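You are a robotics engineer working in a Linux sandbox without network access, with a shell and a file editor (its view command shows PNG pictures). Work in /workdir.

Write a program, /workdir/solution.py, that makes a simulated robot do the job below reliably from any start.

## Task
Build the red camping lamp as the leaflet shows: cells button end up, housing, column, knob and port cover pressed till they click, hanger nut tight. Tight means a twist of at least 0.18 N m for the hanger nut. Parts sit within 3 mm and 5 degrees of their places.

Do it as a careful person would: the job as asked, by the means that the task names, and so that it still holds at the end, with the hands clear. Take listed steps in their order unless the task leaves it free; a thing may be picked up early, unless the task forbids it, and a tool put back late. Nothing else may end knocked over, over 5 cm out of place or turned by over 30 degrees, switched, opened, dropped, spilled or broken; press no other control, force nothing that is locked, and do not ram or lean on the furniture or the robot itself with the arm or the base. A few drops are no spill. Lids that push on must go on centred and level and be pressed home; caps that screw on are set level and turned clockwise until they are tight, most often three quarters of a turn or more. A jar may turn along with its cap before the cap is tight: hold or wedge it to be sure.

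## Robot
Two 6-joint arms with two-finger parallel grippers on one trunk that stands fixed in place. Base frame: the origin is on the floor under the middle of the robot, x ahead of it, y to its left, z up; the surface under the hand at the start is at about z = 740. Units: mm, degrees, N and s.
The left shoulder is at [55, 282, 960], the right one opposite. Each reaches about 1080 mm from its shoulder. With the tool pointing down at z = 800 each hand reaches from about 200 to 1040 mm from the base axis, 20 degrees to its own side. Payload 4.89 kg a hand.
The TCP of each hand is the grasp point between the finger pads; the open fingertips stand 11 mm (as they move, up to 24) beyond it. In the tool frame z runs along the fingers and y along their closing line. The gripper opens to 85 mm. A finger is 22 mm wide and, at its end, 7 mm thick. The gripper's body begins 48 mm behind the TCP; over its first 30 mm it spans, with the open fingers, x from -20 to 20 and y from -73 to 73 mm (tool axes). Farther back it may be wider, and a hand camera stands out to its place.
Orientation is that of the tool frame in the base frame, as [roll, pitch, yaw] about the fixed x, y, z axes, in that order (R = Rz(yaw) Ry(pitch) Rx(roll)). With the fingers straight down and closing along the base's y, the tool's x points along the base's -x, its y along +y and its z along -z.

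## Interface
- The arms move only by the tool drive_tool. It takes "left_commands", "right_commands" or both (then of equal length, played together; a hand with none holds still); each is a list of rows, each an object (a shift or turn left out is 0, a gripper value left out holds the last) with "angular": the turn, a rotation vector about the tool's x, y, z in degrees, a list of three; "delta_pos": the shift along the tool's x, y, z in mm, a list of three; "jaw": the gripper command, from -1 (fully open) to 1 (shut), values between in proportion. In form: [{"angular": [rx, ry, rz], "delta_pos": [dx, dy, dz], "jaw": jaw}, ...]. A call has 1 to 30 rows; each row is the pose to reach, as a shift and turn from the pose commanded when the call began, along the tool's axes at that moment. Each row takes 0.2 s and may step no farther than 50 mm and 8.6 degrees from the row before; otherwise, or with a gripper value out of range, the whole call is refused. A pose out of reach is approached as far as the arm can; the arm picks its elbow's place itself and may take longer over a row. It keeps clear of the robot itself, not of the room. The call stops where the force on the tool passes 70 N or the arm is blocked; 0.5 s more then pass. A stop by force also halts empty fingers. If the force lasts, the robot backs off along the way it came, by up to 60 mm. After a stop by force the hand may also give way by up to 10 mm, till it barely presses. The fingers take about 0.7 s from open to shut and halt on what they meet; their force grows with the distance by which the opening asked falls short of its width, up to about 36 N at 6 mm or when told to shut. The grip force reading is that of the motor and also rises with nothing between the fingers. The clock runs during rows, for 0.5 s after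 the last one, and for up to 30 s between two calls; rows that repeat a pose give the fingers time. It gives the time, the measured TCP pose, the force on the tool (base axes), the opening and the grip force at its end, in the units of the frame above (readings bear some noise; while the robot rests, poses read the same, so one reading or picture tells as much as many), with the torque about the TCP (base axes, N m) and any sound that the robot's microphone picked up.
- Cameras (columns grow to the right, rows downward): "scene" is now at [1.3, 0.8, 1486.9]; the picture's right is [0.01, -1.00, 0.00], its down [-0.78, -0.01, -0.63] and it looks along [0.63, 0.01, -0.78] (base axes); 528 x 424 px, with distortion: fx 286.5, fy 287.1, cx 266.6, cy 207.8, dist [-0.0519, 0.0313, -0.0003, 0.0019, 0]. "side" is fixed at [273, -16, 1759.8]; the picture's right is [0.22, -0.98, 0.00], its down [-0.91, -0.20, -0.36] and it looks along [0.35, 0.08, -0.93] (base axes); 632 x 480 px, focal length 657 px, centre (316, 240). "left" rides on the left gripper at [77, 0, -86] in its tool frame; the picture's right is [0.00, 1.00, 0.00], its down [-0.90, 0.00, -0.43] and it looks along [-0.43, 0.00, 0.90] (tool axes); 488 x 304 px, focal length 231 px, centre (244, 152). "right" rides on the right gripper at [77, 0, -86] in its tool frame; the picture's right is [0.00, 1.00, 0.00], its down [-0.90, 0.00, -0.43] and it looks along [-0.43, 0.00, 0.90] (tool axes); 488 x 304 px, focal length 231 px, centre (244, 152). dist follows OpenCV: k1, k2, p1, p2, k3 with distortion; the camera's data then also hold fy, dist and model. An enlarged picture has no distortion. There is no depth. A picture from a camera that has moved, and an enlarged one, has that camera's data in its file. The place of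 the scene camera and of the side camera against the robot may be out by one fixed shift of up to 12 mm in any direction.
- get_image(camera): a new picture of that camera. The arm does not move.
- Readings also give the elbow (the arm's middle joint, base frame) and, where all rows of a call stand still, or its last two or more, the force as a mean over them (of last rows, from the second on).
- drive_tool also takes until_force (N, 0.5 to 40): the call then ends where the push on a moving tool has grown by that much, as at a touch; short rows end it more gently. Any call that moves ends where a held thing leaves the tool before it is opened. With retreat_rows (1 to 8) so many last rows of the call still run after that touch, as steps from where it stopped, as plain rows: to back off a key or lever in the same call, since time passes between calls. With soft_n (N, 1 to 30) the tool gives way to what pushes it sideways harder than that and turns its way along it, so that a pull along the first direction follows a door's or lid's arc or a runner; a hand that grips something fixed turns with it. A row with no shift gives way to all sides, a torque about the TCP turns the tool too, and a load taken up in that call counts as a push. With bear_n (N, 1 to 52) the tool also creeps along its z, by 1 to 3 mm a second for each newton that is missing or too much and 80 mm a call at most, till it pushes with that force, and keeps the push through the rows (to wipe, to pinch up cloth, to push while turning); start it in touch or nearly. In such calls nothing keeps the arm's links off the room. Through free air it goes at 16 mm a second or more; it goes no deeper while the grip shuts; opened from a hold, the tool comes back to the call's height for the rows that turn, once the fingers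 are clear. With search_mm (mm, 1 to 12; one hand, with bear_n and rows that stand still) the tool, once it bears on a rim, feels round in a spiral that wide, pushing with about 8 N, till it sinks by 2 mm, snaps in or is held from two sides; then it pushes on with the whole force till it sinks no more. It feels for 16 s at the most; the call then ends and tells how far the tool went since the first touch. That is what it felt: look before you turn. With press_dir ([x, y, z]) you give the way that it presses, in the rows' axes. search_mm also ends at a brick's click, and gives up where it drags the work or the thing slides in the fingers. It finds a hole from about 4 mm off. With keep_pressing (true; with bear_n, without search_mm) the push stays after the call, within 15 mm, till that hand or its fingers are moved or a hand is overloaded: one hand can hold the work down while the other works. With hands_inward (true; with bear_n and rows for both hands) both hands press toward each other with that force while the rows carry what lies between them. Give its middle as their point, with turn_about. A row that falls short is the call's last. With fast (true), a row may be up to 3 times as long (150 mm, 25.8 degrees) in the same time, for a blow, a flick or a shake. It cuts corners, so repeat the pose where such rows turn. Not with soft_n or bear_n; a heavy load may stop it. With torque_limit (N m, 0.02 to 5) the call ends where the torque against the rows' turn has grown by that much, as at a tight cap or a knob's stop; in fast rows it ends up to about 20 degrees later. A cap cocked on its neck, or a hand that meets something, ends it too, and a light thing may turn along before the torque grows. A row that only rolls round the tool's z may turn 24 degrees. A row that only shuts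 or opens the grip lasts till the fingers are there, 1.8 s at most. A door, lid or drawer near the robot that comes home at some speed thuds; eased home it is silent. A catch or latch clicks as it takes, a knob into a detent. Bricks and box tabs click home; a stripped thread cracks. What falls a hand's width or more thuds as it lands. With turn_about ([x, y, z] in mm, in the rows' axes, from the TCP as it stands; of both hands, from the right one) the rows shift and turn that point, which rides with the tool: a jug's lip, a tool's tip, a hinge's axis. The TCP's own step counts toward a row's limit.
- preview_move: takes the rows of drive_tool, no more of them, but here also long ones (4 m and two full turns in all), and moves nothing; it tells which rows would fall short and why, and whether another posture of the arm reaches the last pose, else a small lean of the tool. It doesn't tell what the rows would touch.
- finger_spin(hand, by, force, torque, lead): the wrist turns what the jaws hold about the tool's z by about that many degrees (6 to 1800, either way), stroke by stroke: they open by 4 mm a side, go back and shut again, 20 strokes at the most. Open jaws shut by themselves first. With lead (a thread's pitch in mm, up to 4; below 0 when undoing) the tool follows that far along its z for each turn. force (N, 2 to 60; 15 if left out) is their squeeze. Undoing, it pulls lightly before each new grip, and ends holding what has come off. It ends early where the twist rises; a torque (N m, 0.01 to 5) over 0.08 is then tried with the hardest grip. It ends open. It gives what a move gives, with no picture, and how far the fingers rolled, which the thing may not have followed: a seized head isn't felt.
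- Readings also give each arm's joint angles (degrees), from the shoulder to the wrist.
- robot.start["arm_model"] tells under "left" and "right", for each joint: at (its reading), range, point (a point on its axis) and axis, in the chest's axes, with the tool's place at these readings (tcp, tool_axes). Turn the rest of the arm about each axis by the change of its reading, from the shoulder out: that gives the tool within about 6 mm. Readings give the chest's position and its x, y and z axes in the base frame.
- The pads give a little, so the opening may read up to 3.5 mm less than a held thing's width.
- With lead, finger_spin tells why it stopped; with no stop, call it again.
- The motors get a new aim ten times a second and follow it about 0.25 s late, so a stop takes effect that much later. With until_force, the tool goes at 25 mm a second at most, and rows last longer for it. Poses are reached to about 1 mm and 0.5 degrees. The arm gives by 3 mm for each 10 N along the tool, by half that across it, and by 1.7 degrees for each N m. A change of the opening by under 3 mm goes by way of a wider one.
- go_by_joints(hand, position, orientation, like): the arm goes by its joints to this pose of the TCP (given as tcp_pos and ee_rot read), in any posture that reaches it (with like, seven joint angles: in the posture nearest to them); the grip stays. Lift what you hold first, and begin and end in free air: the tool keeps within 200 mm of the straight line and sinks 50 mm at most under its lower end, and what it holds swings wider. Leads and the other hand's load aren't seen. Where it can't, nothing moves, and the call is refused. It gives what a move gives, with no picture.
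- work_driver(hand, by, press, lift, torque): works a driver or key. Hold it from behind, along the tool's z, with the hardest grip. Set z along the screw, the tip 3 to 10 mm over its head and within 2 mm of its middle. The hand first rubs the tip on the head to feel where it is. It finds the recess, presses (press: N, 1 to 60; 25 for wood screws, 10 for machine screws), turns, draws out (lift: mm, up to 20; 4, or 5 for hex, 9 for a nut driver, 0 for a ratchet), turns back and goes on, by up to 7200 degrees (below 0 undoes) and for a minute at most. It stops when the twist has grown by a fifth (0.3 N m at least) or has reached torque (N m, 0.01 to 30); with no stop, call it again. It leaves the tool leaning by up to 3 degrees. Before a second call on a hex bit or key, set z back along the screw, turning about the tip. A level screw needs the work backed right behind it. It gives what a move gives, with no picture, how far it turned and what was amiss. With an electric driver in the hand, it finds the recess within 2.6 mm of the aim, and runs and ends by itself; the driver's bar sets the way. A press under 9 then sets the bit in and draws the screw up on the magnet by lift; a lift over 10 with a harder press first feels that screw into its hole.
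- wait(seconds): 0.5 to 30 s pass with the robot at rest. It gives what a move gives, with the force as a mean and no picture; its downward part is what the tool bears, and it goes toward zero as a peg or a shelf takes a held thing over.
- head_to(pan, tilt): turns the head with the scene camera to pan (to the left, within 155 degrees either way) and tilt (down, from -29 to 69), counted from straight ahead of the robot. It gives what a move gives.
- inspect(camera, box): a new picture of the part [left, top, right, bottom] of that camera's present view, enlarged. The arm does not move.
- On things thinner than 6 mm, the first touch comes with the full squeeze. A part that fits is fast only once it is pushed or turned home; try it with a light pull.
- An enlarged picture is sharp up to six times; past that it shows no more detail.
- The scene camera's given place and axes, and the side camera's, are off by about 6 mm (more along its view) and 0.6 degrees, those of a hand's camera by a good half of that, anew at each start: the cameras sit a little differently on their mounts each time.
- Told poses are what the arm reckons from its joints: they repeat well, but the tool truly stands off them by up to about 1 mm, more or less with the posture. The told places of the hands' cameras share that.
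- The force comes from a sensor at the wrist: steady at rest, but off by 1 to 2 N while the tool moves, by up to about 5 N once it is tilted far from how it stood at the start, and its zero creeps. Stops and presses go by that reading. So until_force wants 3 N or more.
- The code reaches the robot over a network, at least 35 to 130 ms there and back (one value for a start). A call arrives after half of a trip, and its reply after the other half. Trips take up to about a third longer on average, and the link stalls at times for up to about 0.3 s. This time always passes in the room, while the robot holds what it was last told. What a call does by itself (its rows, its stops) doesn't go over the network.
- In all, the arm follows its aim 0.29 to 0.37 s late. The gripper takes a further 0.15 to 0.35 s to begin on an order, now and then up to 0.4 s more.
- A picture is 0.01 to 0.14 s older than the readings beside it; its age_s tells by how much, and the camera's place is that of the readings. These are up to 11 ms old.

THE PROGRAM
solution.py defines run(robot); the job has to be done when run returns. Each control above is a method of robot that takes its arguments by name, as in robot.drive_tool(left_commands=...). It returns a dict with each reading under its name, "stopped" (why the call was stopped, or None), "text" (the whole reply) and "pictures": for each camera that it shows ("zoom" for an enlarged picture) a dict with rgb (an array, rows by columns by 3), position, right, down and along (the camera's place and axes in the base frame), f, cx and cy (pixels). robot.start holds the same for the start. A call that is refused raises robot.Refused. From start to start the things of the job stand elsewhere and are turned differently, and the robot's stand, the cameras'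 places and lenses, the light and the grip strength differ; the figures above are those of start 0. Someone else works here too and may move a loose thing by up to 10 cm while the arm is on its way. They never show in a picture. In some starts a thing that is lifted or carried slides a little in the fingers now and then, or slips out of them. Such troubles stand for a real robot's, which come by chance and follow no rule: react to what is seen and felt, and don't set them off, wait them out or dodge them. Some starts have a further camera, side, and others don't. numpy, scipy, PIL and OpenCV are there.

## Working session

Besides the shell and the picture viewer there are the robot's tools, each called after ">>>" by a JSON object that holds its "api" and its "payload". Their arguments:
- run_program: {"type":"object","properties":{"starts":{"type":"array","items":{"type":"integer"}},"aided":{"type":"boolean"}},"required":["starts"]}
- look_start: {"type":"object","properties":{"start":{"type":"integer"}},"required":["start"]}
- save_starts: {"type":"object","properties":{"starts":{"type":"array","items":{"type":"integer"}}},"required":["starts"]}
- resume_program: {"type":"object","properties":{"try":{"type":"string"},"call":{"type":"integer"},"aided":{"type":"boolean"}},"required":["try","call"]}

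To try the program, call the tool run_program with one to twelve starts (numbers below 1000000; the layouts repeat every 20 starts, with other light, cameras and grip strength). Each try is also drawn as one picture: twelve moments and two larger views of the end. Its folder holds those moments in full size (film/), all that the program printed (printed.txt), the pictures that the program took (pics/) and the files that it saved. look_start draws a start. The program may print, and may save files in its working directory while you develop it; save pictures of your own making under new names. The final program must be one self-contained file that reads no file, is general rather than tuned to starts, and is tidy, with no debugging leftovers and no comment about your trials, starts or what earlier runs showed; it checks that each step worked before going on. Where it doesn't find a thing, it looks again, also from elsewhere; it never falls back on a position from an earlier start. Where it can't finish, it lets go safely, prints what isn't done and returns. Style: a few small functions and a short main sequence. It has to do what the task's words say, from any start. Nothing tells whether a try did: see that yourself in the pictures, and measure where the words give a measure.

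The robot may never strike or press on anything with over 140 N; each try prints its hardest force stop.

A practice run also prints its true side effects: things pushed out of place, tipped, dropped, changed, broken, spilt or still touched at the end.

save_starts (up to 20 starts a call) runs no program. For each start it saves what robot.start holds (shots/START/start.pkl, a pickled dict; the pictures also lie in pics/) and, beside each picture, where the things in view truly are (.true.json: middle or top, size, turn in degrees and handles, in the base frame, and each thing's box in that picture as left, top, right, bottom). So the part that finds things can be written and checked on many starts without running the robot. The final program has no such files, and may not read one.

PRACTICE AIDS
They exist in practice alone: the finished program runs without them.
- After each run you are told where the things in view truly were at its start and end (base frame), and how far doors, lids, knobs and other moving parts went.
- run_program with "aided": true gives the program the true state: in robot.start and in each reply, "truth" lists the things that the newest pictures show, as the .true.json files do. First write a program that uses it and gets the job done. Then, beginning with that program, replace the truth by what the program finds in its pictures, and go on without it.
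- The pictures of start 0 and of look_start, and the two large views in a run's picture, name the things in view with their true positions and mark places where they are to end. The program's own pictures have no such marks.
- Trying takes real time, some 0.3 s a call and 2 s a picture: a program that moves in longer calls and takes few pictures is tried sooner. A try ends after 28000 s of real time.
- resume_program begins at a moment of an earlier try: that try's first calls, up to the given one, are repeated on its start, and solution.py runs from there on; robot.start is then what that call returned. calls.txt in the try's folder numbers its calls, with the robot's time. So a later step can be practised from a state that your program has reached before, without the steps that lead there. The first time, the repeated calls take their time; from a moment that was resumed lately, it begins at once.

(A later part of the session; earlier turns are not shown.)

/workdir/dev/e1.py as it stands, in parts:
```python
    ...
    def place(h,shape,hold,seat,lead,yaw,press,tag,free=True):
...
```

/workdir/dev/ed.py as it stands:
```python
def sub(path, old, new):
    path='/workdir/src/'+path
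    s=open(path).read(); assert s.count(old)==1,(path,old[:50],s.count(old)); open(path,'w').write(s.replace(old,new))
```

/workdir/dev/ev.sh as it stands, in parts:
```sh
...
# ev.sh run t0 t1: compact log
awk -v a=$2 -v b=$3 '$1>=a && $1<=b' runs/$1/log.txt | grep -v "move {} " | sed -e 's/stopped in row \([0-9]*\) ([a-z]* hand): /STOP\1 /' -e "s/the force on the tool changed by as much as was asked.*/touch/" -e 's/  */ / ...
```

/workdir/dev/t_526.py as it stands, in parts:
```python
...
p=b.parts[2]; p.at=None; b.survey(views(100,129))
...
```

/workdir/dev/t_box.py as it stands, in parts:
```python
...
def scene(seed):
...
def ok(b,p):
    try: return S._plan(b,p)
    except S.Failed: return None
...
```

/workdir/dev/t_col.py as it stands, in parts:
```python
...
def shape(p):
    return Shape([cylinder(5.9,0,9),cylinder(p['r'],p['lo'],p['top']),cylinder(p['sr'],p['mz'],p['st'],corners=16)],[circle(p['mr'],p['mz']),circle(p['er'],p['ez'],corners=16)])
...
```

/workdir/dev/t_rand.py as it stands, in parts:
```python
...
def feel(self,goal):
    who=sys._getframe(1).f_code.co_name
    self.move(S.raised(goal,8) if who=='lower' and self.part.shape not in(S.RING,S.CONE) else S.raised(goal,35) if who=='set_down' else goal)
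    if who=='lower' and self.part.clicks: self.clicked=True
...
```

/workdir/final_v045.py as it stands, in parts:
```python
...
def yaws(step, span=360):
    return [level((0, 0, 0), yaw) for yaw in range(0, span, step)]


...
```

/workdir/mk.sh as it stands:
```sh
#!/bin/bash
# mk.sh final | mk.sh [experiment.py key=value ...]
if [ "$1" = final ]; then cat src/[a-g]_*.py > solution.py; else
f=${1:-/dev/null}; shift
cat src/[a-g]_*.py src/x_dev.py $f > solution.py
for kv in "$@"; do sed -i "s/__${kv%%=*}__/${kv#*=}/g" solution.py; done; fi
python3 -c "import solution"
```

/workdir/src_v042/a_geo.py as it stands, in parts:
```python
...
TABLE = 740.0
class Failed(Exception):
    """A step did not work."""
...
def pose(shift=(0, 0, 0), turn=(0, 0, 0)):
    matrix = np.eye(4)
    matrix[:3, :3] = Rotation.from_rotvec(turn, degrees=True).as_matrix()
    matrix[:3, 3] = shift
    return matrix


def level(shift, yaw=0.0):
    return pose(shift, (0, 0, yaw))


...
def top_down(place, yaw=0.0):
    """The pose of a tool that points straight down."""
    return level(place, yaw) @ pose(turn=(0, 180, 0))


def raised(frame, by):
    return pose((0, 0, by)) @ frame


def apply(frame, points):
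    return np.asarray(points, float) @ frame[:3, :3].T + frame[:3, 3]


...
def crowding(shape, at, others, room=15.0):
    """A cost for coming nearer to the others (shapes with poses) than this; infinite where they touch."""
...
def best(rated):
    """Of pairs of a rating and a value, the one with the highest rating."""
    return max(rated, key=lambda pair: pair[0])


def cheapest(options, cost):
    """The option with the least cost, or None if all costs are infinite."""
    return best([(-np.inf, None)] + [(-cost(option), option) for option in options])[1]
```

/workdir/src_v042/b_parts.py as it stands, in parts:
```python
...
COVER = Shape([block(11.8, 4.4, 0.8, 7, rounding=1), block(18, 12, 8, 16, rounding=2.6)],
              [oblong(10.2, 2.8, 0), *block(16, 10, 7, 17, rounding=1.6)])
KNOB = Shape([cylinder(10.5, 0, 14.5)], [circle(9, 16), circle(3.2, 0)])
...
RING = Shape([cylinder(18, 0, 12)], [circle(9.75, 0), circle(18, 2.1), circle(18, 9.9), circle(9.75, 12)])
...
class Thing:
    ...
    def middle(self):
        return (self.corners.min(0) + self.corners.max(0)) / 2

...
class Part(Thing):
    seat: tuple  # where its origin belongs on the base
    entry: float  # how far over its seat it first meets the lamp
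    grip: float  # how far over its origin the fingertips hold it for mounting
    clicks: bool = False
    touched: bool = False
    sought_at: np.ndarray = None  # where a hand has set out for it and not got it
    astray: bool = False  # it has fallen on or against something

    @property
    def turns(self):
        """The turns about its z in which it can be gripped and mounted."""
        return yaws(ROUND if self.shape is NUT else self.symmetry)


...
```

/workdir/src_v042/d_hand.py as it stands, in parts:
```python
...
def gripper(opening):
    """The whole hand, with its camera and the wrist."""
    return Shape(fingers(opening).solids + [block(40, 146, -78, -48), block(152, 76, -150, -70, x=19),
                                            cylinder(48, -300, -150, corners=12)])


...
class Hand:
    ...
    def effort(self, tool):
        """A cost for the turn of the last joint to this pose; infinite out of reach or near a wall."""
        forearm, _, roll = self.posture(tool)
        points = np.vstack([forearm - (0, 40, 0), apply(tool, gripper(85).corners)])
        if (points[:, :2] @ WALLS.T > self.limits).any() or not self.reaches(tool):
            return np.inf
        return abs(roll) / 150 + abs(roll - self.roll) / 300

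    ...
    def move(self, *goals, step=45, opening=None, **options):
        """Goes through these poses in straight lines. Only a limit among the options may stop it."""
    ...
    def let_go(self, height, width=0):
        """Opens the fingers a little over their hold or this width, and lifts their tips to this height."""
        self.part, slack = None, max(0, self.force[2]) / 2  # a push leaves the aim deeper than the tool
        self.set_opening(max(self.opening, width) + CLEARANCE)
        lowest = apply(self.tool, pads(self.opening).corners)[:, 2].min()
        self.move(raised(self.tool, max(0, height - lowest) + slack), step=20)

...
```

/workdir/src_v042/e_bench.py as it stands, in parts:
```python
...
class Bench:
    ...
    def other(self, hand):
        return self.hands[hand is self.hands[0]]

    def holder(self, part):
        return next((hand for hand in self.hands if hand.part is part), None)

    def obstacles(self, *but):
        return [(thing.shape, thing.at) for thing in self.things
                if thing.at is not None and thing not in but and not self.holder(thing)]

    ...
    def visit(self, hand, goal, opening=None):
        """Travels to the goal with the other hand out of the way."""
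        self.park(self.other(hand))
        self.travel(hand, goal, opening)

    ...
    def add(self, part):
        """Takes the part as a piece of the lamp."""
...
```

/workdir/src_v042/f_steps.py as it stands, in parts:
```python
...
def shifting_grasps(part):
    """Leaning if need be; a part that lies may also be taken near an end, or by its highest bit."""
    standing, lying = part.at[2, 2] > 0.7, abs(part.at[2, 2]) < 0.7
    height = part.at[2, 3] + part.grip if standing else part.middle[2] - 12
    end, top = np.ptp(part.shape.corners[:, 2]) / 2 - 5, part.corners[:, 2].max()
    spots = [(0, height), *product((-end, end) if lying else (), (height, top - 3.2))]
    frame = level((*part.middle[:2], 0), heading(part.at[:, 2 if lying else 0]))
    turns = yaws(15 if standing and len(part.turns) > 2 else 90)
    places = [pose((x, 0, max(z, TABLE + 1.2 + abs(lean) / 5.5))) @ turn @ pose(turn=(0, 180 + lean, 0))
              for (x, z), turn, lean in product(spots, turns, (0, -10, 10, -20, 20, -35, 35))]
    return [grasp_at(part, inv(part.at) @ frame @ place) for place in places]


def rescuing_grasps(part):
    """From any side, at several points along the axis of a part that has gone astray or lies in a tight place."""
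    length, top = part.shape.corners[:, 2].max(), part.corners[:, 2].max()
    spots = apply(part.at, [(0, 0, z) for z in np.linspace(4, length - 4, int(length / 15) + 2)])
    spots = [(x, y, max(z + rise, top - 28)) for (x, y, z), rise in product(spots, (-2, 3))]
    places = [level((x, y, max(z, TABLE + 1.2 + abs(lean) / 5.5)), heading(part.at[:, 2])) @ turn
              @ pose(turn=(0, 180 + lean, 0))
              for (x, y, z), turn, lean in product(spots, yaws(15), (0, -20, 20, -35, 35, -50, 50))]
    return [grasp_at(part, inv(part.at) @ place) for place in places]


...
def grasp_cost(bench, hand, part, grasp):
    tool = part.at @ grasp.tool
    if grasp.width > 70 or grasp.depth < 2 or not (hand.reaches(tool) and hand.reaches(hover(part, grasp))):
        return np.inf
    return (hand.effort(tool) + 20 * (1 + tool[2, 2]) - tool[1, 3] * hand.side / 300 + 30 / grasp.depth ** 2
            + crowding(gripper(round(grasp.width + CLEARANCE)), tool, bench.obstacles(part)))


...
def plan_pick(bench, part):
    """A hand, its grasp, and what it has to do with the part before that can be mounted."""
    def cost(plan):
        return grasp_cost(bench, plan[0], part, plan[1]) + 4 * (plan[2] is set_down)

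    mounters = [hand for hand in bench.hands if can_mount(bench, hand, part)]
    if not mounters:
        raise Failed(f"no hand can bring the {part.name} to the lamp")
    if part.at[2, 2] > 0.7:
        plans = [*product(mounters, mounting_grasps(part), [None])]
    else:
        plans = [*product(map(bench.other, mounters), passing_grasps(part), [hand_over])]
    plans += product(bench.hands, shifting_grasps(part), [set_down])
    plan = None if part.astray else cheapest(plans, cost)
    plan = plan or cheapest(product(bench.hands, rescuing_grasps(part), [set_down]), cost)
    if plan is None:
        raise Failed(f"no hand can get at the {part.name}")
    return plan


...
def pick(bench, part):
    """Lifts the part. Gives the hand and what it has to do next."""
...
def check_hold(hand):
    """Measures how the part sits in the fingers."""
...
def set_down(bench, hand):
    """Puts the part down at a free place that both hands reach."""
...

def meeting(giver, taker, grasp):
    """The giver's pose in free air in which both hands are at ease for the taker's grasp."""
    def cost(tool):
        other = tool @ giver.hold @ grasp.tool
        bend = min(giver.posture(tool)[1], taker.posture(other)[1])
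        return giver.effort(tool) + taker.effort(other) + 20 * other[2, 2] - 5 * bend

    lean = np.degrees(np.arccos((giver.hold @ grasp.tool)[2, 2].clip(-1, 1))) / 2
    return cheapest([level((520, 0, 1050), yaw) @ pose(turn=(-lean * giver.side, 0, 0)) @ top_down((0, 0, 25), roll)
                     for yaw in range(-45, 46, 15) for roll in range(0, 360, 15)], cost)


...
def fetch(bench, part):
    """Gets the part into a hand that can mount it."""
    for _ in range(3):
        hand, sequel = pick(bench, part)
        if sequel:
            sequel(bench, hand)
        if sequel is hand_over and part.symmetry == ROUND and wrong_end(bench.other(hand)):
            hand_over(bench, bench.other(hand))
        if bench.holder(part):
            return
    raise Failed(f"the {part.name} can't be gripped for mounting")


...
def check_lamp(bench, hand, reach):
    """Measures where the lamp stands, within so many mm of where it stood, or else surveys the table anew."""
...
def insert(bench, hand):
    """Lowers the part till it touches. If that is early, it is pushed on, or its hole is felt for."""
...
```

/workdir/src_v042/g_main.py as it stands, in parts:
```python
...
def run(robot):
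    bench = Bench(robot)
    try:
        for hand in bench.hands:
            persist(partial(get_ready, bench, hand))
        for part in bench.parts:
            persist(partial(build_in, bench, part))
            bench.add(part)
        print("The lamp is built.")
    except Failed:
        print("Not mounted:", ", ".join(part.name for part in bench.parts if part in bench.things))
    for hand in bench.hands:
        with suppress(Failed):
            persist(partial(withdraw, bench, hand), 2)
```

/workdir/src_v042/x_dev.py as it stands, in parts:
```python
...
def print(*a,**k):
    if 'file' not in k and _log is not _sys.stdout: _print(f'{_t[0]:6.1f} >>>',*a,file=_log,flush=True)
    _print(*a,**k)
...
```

```bash
cd /workdir && python3 - <<'E'
import sys; sys.path.insert(0,'dev')
from ed import sub
sub('b_parts.py','''    astray: bool = False  # it has fallen on or against something
''','''    astray: bool = False  # it has fallen on or against something
    boxed_in: bool = False  # no hand has room to grip it
''')
sub('f_steps.py','''def rescuing_grasps(part):
    """From any side, at several points along the axis of a part that has gone astray or lies in a tight place."""
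''','''def rescuing_grasps(part, aside):
    """From any side, at several points along the axis of a part that has gone astray or lies in a tight place.
    The pads are so many mm off their middle."""
''')
sub('f_steps.py','''              @ pose(turn=(0, 180 + lean, 0))
              for (x, y, z), turn, lean''','''              @ pose((aside, 0, 0), (0, 180 + lean, 0))
              for (x, y, z), turn, lean''')
sub('f_steps.py','''    plan = plan or cheapest(product(bench.hands, rescuing_grasps(part), [set_down]), cost)
    if plan is None:
''','''    for aside in (0, 8, -8):
        plan = plan or cheapest(product(bench.hands, rescuing_grasps(part, aside), [set_down]), cost)
    part.boxed_in = plan is None
    if plan is None:
''')
sub('f_steps.py','''def meeting(giver, taker, grasp):''','''def make_room(bench, part):
    """Puts aside the loose part that stands nearest to this one, if any is near."""
    loose = [other for other in bench.parts if other in bench.things and other is not part and other.at is not None]
    near = [(crowding(part.shape, part.at, [(other.shape, other.at)], 60), other) for other in loose]
    neighbour, part.boxed_in = best([(0, None)] + near)[1], False
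    if neighbour:
        set_down(bench, pick(bench, neighbour)[0])
        part.sought_at = None


def meeting(giver, taker, grasp):''')
sub('g_main.py','''    if bench.holder(part):
        with suppress(Failed):
            set_down(bench, bench.holder(part))
    if (attempt''','''    for hand in bench.hands:
        if hand.part is part:
            with suppress(Failed):
                set_down(bench, hand)
        elif hand.part:
            set_down(bench, hand)
    if part.boxed_in:
        make_room(bench, part)
    if (attempt''')
E
./mk.sh && cat > dev/t_box2.py <<'E'
import sys; sys.path[:0]=['/workdir','/workdir/dev']
seeds=list(map(int,sys.argv[1:])); sys.argv[1:]=['0','0']
from t_box import *
for seed in seeds:
    b,p,(gp,n)=scene(seed); t0=time.time(); r=ok(b,p)
    if r: h,g,s=r; T=p.at@g.tool; mid=S.apply(S.inv(T),p.middle); r=(h.name,round(g.width),round(g.depth,1),'lean',round(np.degrees(np.arccos(-T[2,2]))),'off',mid[0].round(),'cost',round(S.grasp_cost(b,h,p,g),1))
    print(seed,p.name,p.middle.round(),n,round(gp),r,'cpu',round(time.time()-t0),flush=True)
E
(python3 dev/t_box2.py 25 420 1109 1188 1312 1422 1488 32 385 > /tmp/b1.txt & python3 dev/t_box2.py 280 440 1002 1392 1396 1448 18 > /tmp/b2.txt; wait); cat /tmp/b1.txt /tmp/b2.txt | sed 's/np.float64//g'; python3 dev/t_526.py | tail -4
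```

```text
25 board [634. -38. 746.] column stand 1 ('right', 46, (2.7), 'lean', 20, 'off', (15.0), 'cost', (7.9)) cpu 3
420 cone [ 824. -158.  750.] leaflet 0 ('right', 31, (3.2), 'lean', 35, 'off', (11.0), 'cost', (15.2)) cpu 7
280 nut [666. -52. 754.] base 2 None cpu 12
440 nut [686. -42. 755.] base 1 ('right', 15, (2.6), 'lean', 35, 'off', (7.0), 'cost', (11.9)) cpu 9
1002 port cover [ 611. -110.  749.] base 1 ('right', 11, (6.0), 'lean', 0, 'off', (8.0), 'cost', (3.2)) cpu 11
1392 port cover [615.  34. 746.] cell stand 1 ('left', 18, (2.9), 'lean', 0, 'off', (7.0), 'cost', (5.3)) cpu 5
1396 port cover [787. -17. 748.] base 2 ('left', 13, (15.0), 'lean', 0, 'off', (8.0), 'cost', (6.4)) cpu 14
1448 port cover [592. 135. 749.] cell stand 1 ('left', 15, (6.0), 'lean', 0, 'off', (8.0), 'cost', (2.4)) cpu 8
18 port cover [824. -71. 746.] base 2 ('right', 18, (2.9), 'lean', 0, 'off', (6.0), 'cost', (5.5)) cpu 3
all no hand can get at the board
without leaflet ('right', 'set_down', np.float64(4.0))
without diffuser ('right', 'set_down', np.float64(1.0))
without port cover no hand can get at the board/workdir/dev/t_box2.py:6: RuntimeWarning: invalid value encountered in arccos
  if r: h,g,s=r; T=p.at@g.tool; mid=S.apply(S.inv(T),p.middle); r=(h.name,round(g.width),round(g.depth,1),'lean',round(np.degrees(np.arccos(-T[2,2]))),'off',mid[0].round(),'cost',round(S.grasp_cost(b,h,p,g),1))
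Traceback (most recent call last):
  File "/workdir/dev/t_box2.py", line 6, in <module>
    if r: h,g,s=r; T=p.at@g.tool; mid=S.apply(S.inv(T),p.middle); r=(h.name,round(g.width),round(g.depth,1),'lean',round(np.degrees(np.arccos(-T[2,2]))),'off',mid[0].round(),'cost',round(S.grasp_cost(b,h,p,g),1))
                                                                                                                   ~~~~~^^^^^^^^^^^^^^^^^^^^^^^^^^^^^^^^
ValueError: cannot convert float NaN to integer
```

```bash
cd /workdir && python3 - <<'E'
import sys; sys.path.insert(0,'dev')
from ed import sub
sub('f_steps.py','''    The pads are so many mm off their middle."""
''','''    The fingers either lean, or hold it so many mm off their middle."""
    leans = (0,) if aside else (0, -20, 20, -35, 35, -50, 50)
''')
sub('f_steps.py','''product(spots, yaws(15), (0, -20, 20, -35, 35, -50, 50))]''','''product(spots, yaws(15), leans)]''')
E
./mk.sh && sed -i 's/np.arccos(-T\[2,2\])/np.arccos(min(1,-T[2,2]))/' dev/t_box2.py && (python3 dev/t_box2.py 25 420 1109 1188 1312 1422 1488 32 385 > /tmp/b1.txt & python3 dev/t_box2.py 280 440 1002 1392 1396 1448 18 > /tmp/b2.txt; wait); cat /tmp/b1.txt /tmp/b2.txt | sed 's/np.float64//g'; cat dev/e13.py | cut -c1-220
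```

```text
25 board [634. -38. 746.] column stand 1 None cpu 2
420 cone [ 824. -158.  750.] leaflet 0 None cpu 5
1109 knob [571. -39. 749.] base 0 ('left', 21, (12.5), 'lean', 0, 'off', (8.0), 'cost', (2.1)) cpu 10
1188 board [872. 243. 746.] leaflet 2 None cpu 0
1312 board [729. -26. 746.] leaflet 3 None cpu 2
1422 board [826. 200. 746.] housing 1 None cpu 1
1488 board [928. 257. 746.] leaflet 13 ('left', 33, (2.7), 'lean', 0, 'off', (-31.0), 'cost', (5.7)) cpu 0
32 board [580. -33. 746.] base 1 ('right', 30, (2.3), 'lean', 0, 'off', (20.0), 'cost', (9.0)) cpu 2
385 board [783. -98. 746.] leaflet 1 None cpu 1
280 nut [666. -52. 754.] base 2 None cpu 6
440 nut [686. -42. 755.] base 1 None cpu 6
1002 port cover [ 611. -110.  749.] base 1 ('right', 11, (6.0), 'lean', 0, 'off', (8.0), 'cost', (3.2)) cpu 7
1392 port cover [615.  34. 746.] cell stand 1 ('left', 18, (2.9), 'lean', 0, 'off', (7.0), 'cost', (5.3)) cpu 3
1396 port cover [787. -17. 748.] base 2 ('left', 13, (15.0), 'lean', 0, 'off', (8.0), 'cost', (6.4)) cpu 9
1448 port cover [592. 135. 749.] cell stand 1 ('left', 15, (6.0), 'lean', 0, 'off', (8.0), 'cost', (2.4)) cpu 5
18 port cover [824. -71. 746.] base 2 ('right', 18, (2.9), 'lean', 0, 'off', (6.0), 'cost', (5.5)) cpu 2

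# experiment: the overturned cover is taken for an upright one till it has been touched
_rec2=recognise
def recognise(view,thing):
    r=_rec2(view,thing)
    if thing.shape is COVER and not thing.touched and r.at[2,2]<-.7:
        at=level((*r.at[:2,3],TABLE-5.5),heading(r.at[:,0])); log('   LIE',fmt(at)); return Fit(at,.9,100)
    return r
```

>>> {"api": "run_program", "payload": {"starts": [526]}}

```text
start 526: the program ran to its end; ended at 806 s after 395 calls; force stops 0; side effects: none; picture: runs/046_start526/film.png
truly, at the start (base frame, mm): lamp base middle [660.0, -35.0, 758.0], turned -90.0 degrees; green cell middle [734.0, 246.0, 773.0], turned -125.0 degrees; green cell middle [685.0, 62.0, 773.0], turned 38.0 degrees; circuit board middle [780.0, 118.0, 744.0], turned 153.0 degrees; cooling ring middle [617.0, -287.0, 746.0], turned 47.0 degrees; reflector cone middle [881.0, -327.0, 749.0], turned 7.0 degrees; white diffuser middle [768.0, -59.0, 777.0], turned 111.0 degrees; red hood middle [783.0, -195.0, 746.0], turned 54.0 degrees; red housing middle [851.0, 351.0, 772.0], turned -103.0 degrees; yellow knob middle [577.0, 59.0, 748.0], turned -10.0 degrees; port cover middle [731.0, 15.0, 748.0], turned -170.0 degrees; light column middle [665.0, -169.0, 799.0], turned -111.0 degrees; hanger nut middle [758.0, -415.0, 759.0], turned -108.0 degrees; cell stand middle [655.0, 195.0, 751.0], turned -90.0 degrees; column stand middle [665.0, -169.0, 748.0], turned -111.0 degrees; leaflet middle [934.0, -35.0, 873.0], turned -90.0 degrees
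truly, at the end (base frame, mm): lamp base middle [662.0, -33.0, 758.0], turned -91.0 degrees; green cell middle [670.0, -28.0, 779.0], turned 154.0 degrees; green cell middle [670.0, -3.0, 779.0], turned 37.0 degrees; circuit board middle [647.0, -15.0, 778.0], turned 89.0 degrees; cooling ring middle [662.0, -16.0, 832.0], turned 70.0 degrees; reflector cone middle [662.0, -16.0, 848.0], turned -20.0 degrees; white diffuser middle [663.0, -15.0, 863.0], turned 109.0 degrees; red hood middle [663.0, -15.0, 907.0], turned 68.0 degrees; red housing middle [663.0, -15.0, 799.0], turned -104.0 degrees; yellow knob middle [642.0, -72.0, 774.0], turned 64.0 degrees; port cover middle [682.0, -73.0, 768.0], turned -92.0 degrees; light column middle [663.0, -15.0, 870.0], turned -96.0 degrees; hanger nut middle [663.0, -15.0, 932.0], turned 56.0 degrees; cell stand middle [655.0, 195.0, 751.0], turned -90.0 degrees; column stand middle [665.0, -169.0, 748.0], turned -111.0 degrees
Mishap: the second cell slipped out.
The lamp is built.
```

```bash
cd /workdir && cat > dev/e15.py <<'E'

# experiment: small parts are set against the base; other parts are declared boxed in once
_plan3=plan_pick; _done=set(); _force=[None]
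def plan_pick(b,p):
    if _force[0] is p:
        plan=cheapest(product(b.hands,rescuing_grasps(p,8),[set_down]),lambda q:grasp_cost(b,q[0],p,q[1])+q[1].width/5)
        if plan: return plan
    if _sys._getframe(2).f_code.co_name=='fetch' and p.name not in _done and len(_done)<5 and p.shape not in(COVER,KNOB):
        loose=[o for o in b.parts if o in b.things and o is not p and o.at is not None]
        if any(crowding(p.shape,p.at,[(o.shape,o.at)],60)>0 for o in loose):
            _done.add(p.name); p.boxed_in=True; raise Failed(f'STAGED no room for {p.name}')
    return _plan3(b,p)
_bi=build_in
def build_in(b,p,attempt):
    if attempt==0 and p.shape in(COVER,KNOB) and p.at is not None:
        _force[0]=p
        try: h,_=pick(b,p)
        finally: _force[0]=None
        check_hold(h); pts=apply(h.hold,p.shape.corners); sgn=np.sign(pts[:,0].mean()); far=(pts[:,0]*sgn).max(); opts=[]
        for yaw,half,ts in((0,60,(-15,0,15)),(180,60,(-15,0,15)),(90,43,(-30,0,30)),(-90,43,(-30,0,30))):
            for t in ts: opts.append(b.lamp.at@level((0,0,0),yaw)@top_down((half+1.5+far,t,h.stance[2,3]-b.lamp.at[2,3]),0 if sgn>0 else 180))
        T=cheapest(opts,lambda T:h.effort(T)+crowding(gripper(round(h.opening+9)),T,b.obstacles(),6))
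        if T is None: set_down(b,h); raise Failed('STAGED nothing')
        b.visit(h,raised(T,80)); check_lamp(b,h,5); h.move(raised(T,35)); h.feel(raised(T,-3)); p.at=h.held; h.let_go(TABLE+90)
        raise Failed(f'STAGED {p.name} against the base')
    if p.shape is RING and __SHORT__: raise SystemExit
    return _bi(b,p,attempt)
E
sed -i '/__SHORT__/d' dev/e15.py; ./mk.sh dev/e15.py
```

```text
(no output)
```

>>> {"api": "run_program", "payload": {"starts": [523,536,533]}}

```text
start 523: the program ran to its end; ended at 1385 s after 682 calls; force stops 0; side effects: none; picture: runs/047_start523/film.png
truly, at the start (base frame, mm): lamp base middle [530.0, -25.0, 758.0], turned -175.0 degrees; green cell middle [706.0, -44.0, 773.0], turned 62.0 degrees; green cell middle [698.0, 6.0, 773.0], turned 163.0 degrees; circuit board middle [770.0, -24.0, 744.0], turned -108.0 degrees; cooling ring middle [770.0, -256.0, 746.0], turned 38.0 degrees; reflector cone middle [691.0, -504.0, 749.0], turned 172.0 degrees; white diffuser middle [667.0, -248.0, 777.0], turned -7.0 degrees; red hood middle [693.0, -406.0, 746.0], turned 34.0 degrees; red housing middle [538.0, 298.0, 772.0], turned -57.0 degrees; yellow knob middle [792.0, 54.0, 748.0], turned 60.0 degrees; port cover middle [776.0, -168.0, 748.0], turned -91.0 degrees; light column middle [594.0, -134.0, 799.0], turned -107.0 degrees; hanger nut middle [575.0, -298.0, 759.0], turned 160.0 degrees; column stand middle [594.0, -134.0, 748.0], turned -107.0 degrees; cell stand middle [655.0, 145.0, 751.0], turned -90.0 degrees
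truly, at the end (base frame, mm): lamp base middle [533.0, -25.0, 758.0], turned -173.0 degrees; green cell middle [565.0, -29.0, 779.0], turned 68.0 degrees; green cell middle [539.0, -32.0, 779.0], turned -160.0 degrees; circuit board middle [550.0, -8.0, 778.0], turned 7.0 degrees; cooling ring middle [551.0, -23.0, 832.0], turned 69.0 degrees; reflector cone middle [551.0, -24.0, 848.0], turned -128.0 degrees; white diffuser middle [551.0, -23.0, 863.0], turned 15.0 degrees; red hood middle [550.0, -23.0, 907.0], turned 69.0 degrees; red housing middle [551.0, -23.0, 799.0], turned -51.0 degrees; yellow knob middle [491.0, -10.0, 774.0], turned 105.0 degrees; port cover middle [496.0, -50.0, 768.0], turned -171.0 degrees; light column middle [551.0, -23.0, 870.0], turned -100.0 degrees; hanger nut middle [551.0, -23.0, 932.0], turned -29.0 degrees; column stand middle [594.0, -134.0, 748.0], turned -107.0 degrees
Mishap: STAGED no room for first cell.
Mishap: STAGED port cover against the base.
Mishap: the fingers missed the port cover.
Mishap: STAGED knob against the base.
Mishap: STAGED no room for ring.
Mishap: STAGED no room for cone.
Mishap: STAGED no room for diffuser.
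The lamp is built.

start 536: the program ran to its end; ended at 1376 s after 645 calls; force stops 0; side effects: none; picture: runs/047_start536/film.png
truly, at the start (base frame, mm): lamp base middle [737.0, 26.0, 758.0], turned -96.0 degrees; green cell middle [867.0, 260.0, 773.0], turned 115.0 degrees; green cell middle [855.0, 83.0, 773.0], turned 142.0 degrees; circuit board middle [858.0, 174.0, 744.0], turned 165.0 degrees; cooling ring middle [926.0, -41.0, 746.0], turned 75.0 degrees; reflector cone middle [881.0, -174.0, 749.0], turned -66.0 degrees; white diffuser middle [686.0, -441.0, 777.0], turned -23.0 degrees; red hood middle [889.0, -374.0, 746.0], turned 152.0 degrees; red housing middle [889.0, 469.0, 772.0], turned 134.0 degrees; yellow knob middle [635.0, -40.0, 748.0], turned 66.0 degrees; port cover middle [893.0, 30.0, 748.0], turned 102.0 degrees; light column middle [854.0, -41.0, 799.0], turned -67.0 degrees; hanger nut middle [756.0, -313.0, 759.0], turned -43.0 degrees; cell stand middle [805.0, 245.0, 751.0], turned -90.0 degrees
truly, at the end (base frame, mm): lamp base middle [738.0, 28.0, 758.0], turned -97.0 degrees; green cell middle [749.0, 57.0, 779.0], turned 108.0 degrees; green cell middle [746.0, 32.0, 779.0], turned 60.0 degrees; circuit board middle [726.0, 47.0, 778.0], turned 83.0 degrees; cooling ring middle [741.0, 46.0, 832.0], turned 83.0 degrees; reflector cone middle [740.0, 45.0, 848.0], turned -53.0 degrees; white diffuser middle [740.0, 46.0, 863.0], turned 31.0 degrees; red hood middle [740.0, 46.0, 907.0], turned 175.0 degrees; red housing middle [740.0, 45.0, 799.0], turned 127.0 degrees; yellow knob middle [713.0, -10.0, 774.0], turned 16.0 degrees; port cover middle [753.0, -14.0, 768.0], turned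 -96.0 degrees; light column middle [740.0, 45.0, 870.0], turned -59.0 degrees; hanger nut middle [740.0, 45.0, 932.0], turned 82.0 degrees
Mishap: STAGED no room for first cell.
Mishap: STAGED no room for second cell.
Mishap: STAGED port cover against the base.
Mishap: STAGED knob against the base.
Mishap: STAGED no room for column.
Mishap: no hand can bring the ring to the lamp.
Mishap: the column had to be put back on the table.
The lamp is built.

start 533: the program ran to its end; ended at 1203 s after 624 calls; force stops 0; side effects: none; picture: runs/047_start533/film.png
truly, at the start (base frame, mm): lamp base middle [509.0, 18.0, 758.0], turned -177.0 degrees; green cell middle [618.0, 394.0, 773.0], turned 15.0 degrees; green cell middle [612.0, 35.0, 773.0], turned -130.0 degrees; circuit board middle [605.0, 307.0, 744.0], turned 80.0 degrees; cooling ring middle [702.0, -225.0, 746.0], turned -1.0 degrees; reflector cone middle [537.0, -184.0, 749.0], turned 53.0 degrees; white diffuser middle [691.0, -157.0, 777.0], turned 169.0 degrees; red hood middle [497.0, -101.0, 746.0], turned 177.0 degrees; red housing middle [666.0, 507.0, 772.0], turned 114.0 degrees; yellow knob middle [676.0, 185.0, 748.0], turned 138.0 degrees; port cover middle [620.0, 162.0, 746.0], turned 85.0 degrees; light column middle [610.0, -99.0, 799.0], turned -76.0 degrees; hanger nut middle [411.0, -333.0, 759.0], turned -98.0 degrees; cell stand middle [565.0, 193.0, 751.0], turned -104.0 degrees; column stand middle [610.0, -99.0, 748.0], turned -76.0 degrees; leaflet middle [880.0, 8.0, 873.0], turned -91.0 degrees
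truly, at the end (base frame, mm): lamp base middle [512.0, 18.0, 758.0], turned -176.0 degrees; green cell middle [518.0, 12.0, 779.0], turned 4.0 degrees; green cell middle [543.0, 14.0, 779.0], turned -126.0 degrees; circuit board middle [529.0, 33.0, 778.0], turned 4.0 degrees; cooling ring middle [531.0, 20.0, 832.0], turned 21.0 degrees; reflector cone middle [530.0, 19.0, 848.0], turned 74.0 degrees; white diffuser middle [530.0, 20.0, 863.0], turned 158.0 degrees; red hood middle [530.0, 20.0, 907.0], turned 180.0 degrees; red housing middle [530.0, 20.0, 799.0], turned 103.0 degrees; yellow knob middle [471.0, 35.0, 774.0], turned 131.0 degrees; port cover middle [474.0, -5.0, 768.0], turned 4.0 degrees; light column middle [530.0, 20.0, 870.0], turned -72.0 degrees; hanger nut middle [530.0, 20.0, 932.0], turned 76.0 degrees; cell stand middle [565.0, 193.0, 751.0], turned -104.0 degrees
Mishap: STAGED port cover against the base.
Mishap: STAGED knob against the base.
Mishap: the fingers met something over the knob.
Mishap: the knob had to be put back on the table.
Mishap: STAGED no room for ring.
Mishap: STAGED no room for cone.
The lamp is built.
```

```bash
cd /workdir && cp -r src src_v048 && ./mk.sh final && wc -l solution.py && awk 'length>120' solution.py | head && cat mk.sh && python3 -m py_compile solution.py && echo ok
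```

```text
1424 solution.py
#!/bin/bash
# mk.sh final | mk.sh [experiment.py key=value ...]
if [ "$1" = final ]; then cat src/[a-g]_*.py > solution.py; else
f=${1:-/dev/null}; shift
cat src/[a-g]_*.py src/x_dev.py $f > solution.py
for kv in "$@"; do sed -i "s/__${kv%%=*}__/${kv#*=}/g" solution.py; done; fi
python3 -c "import solution"
ok
```

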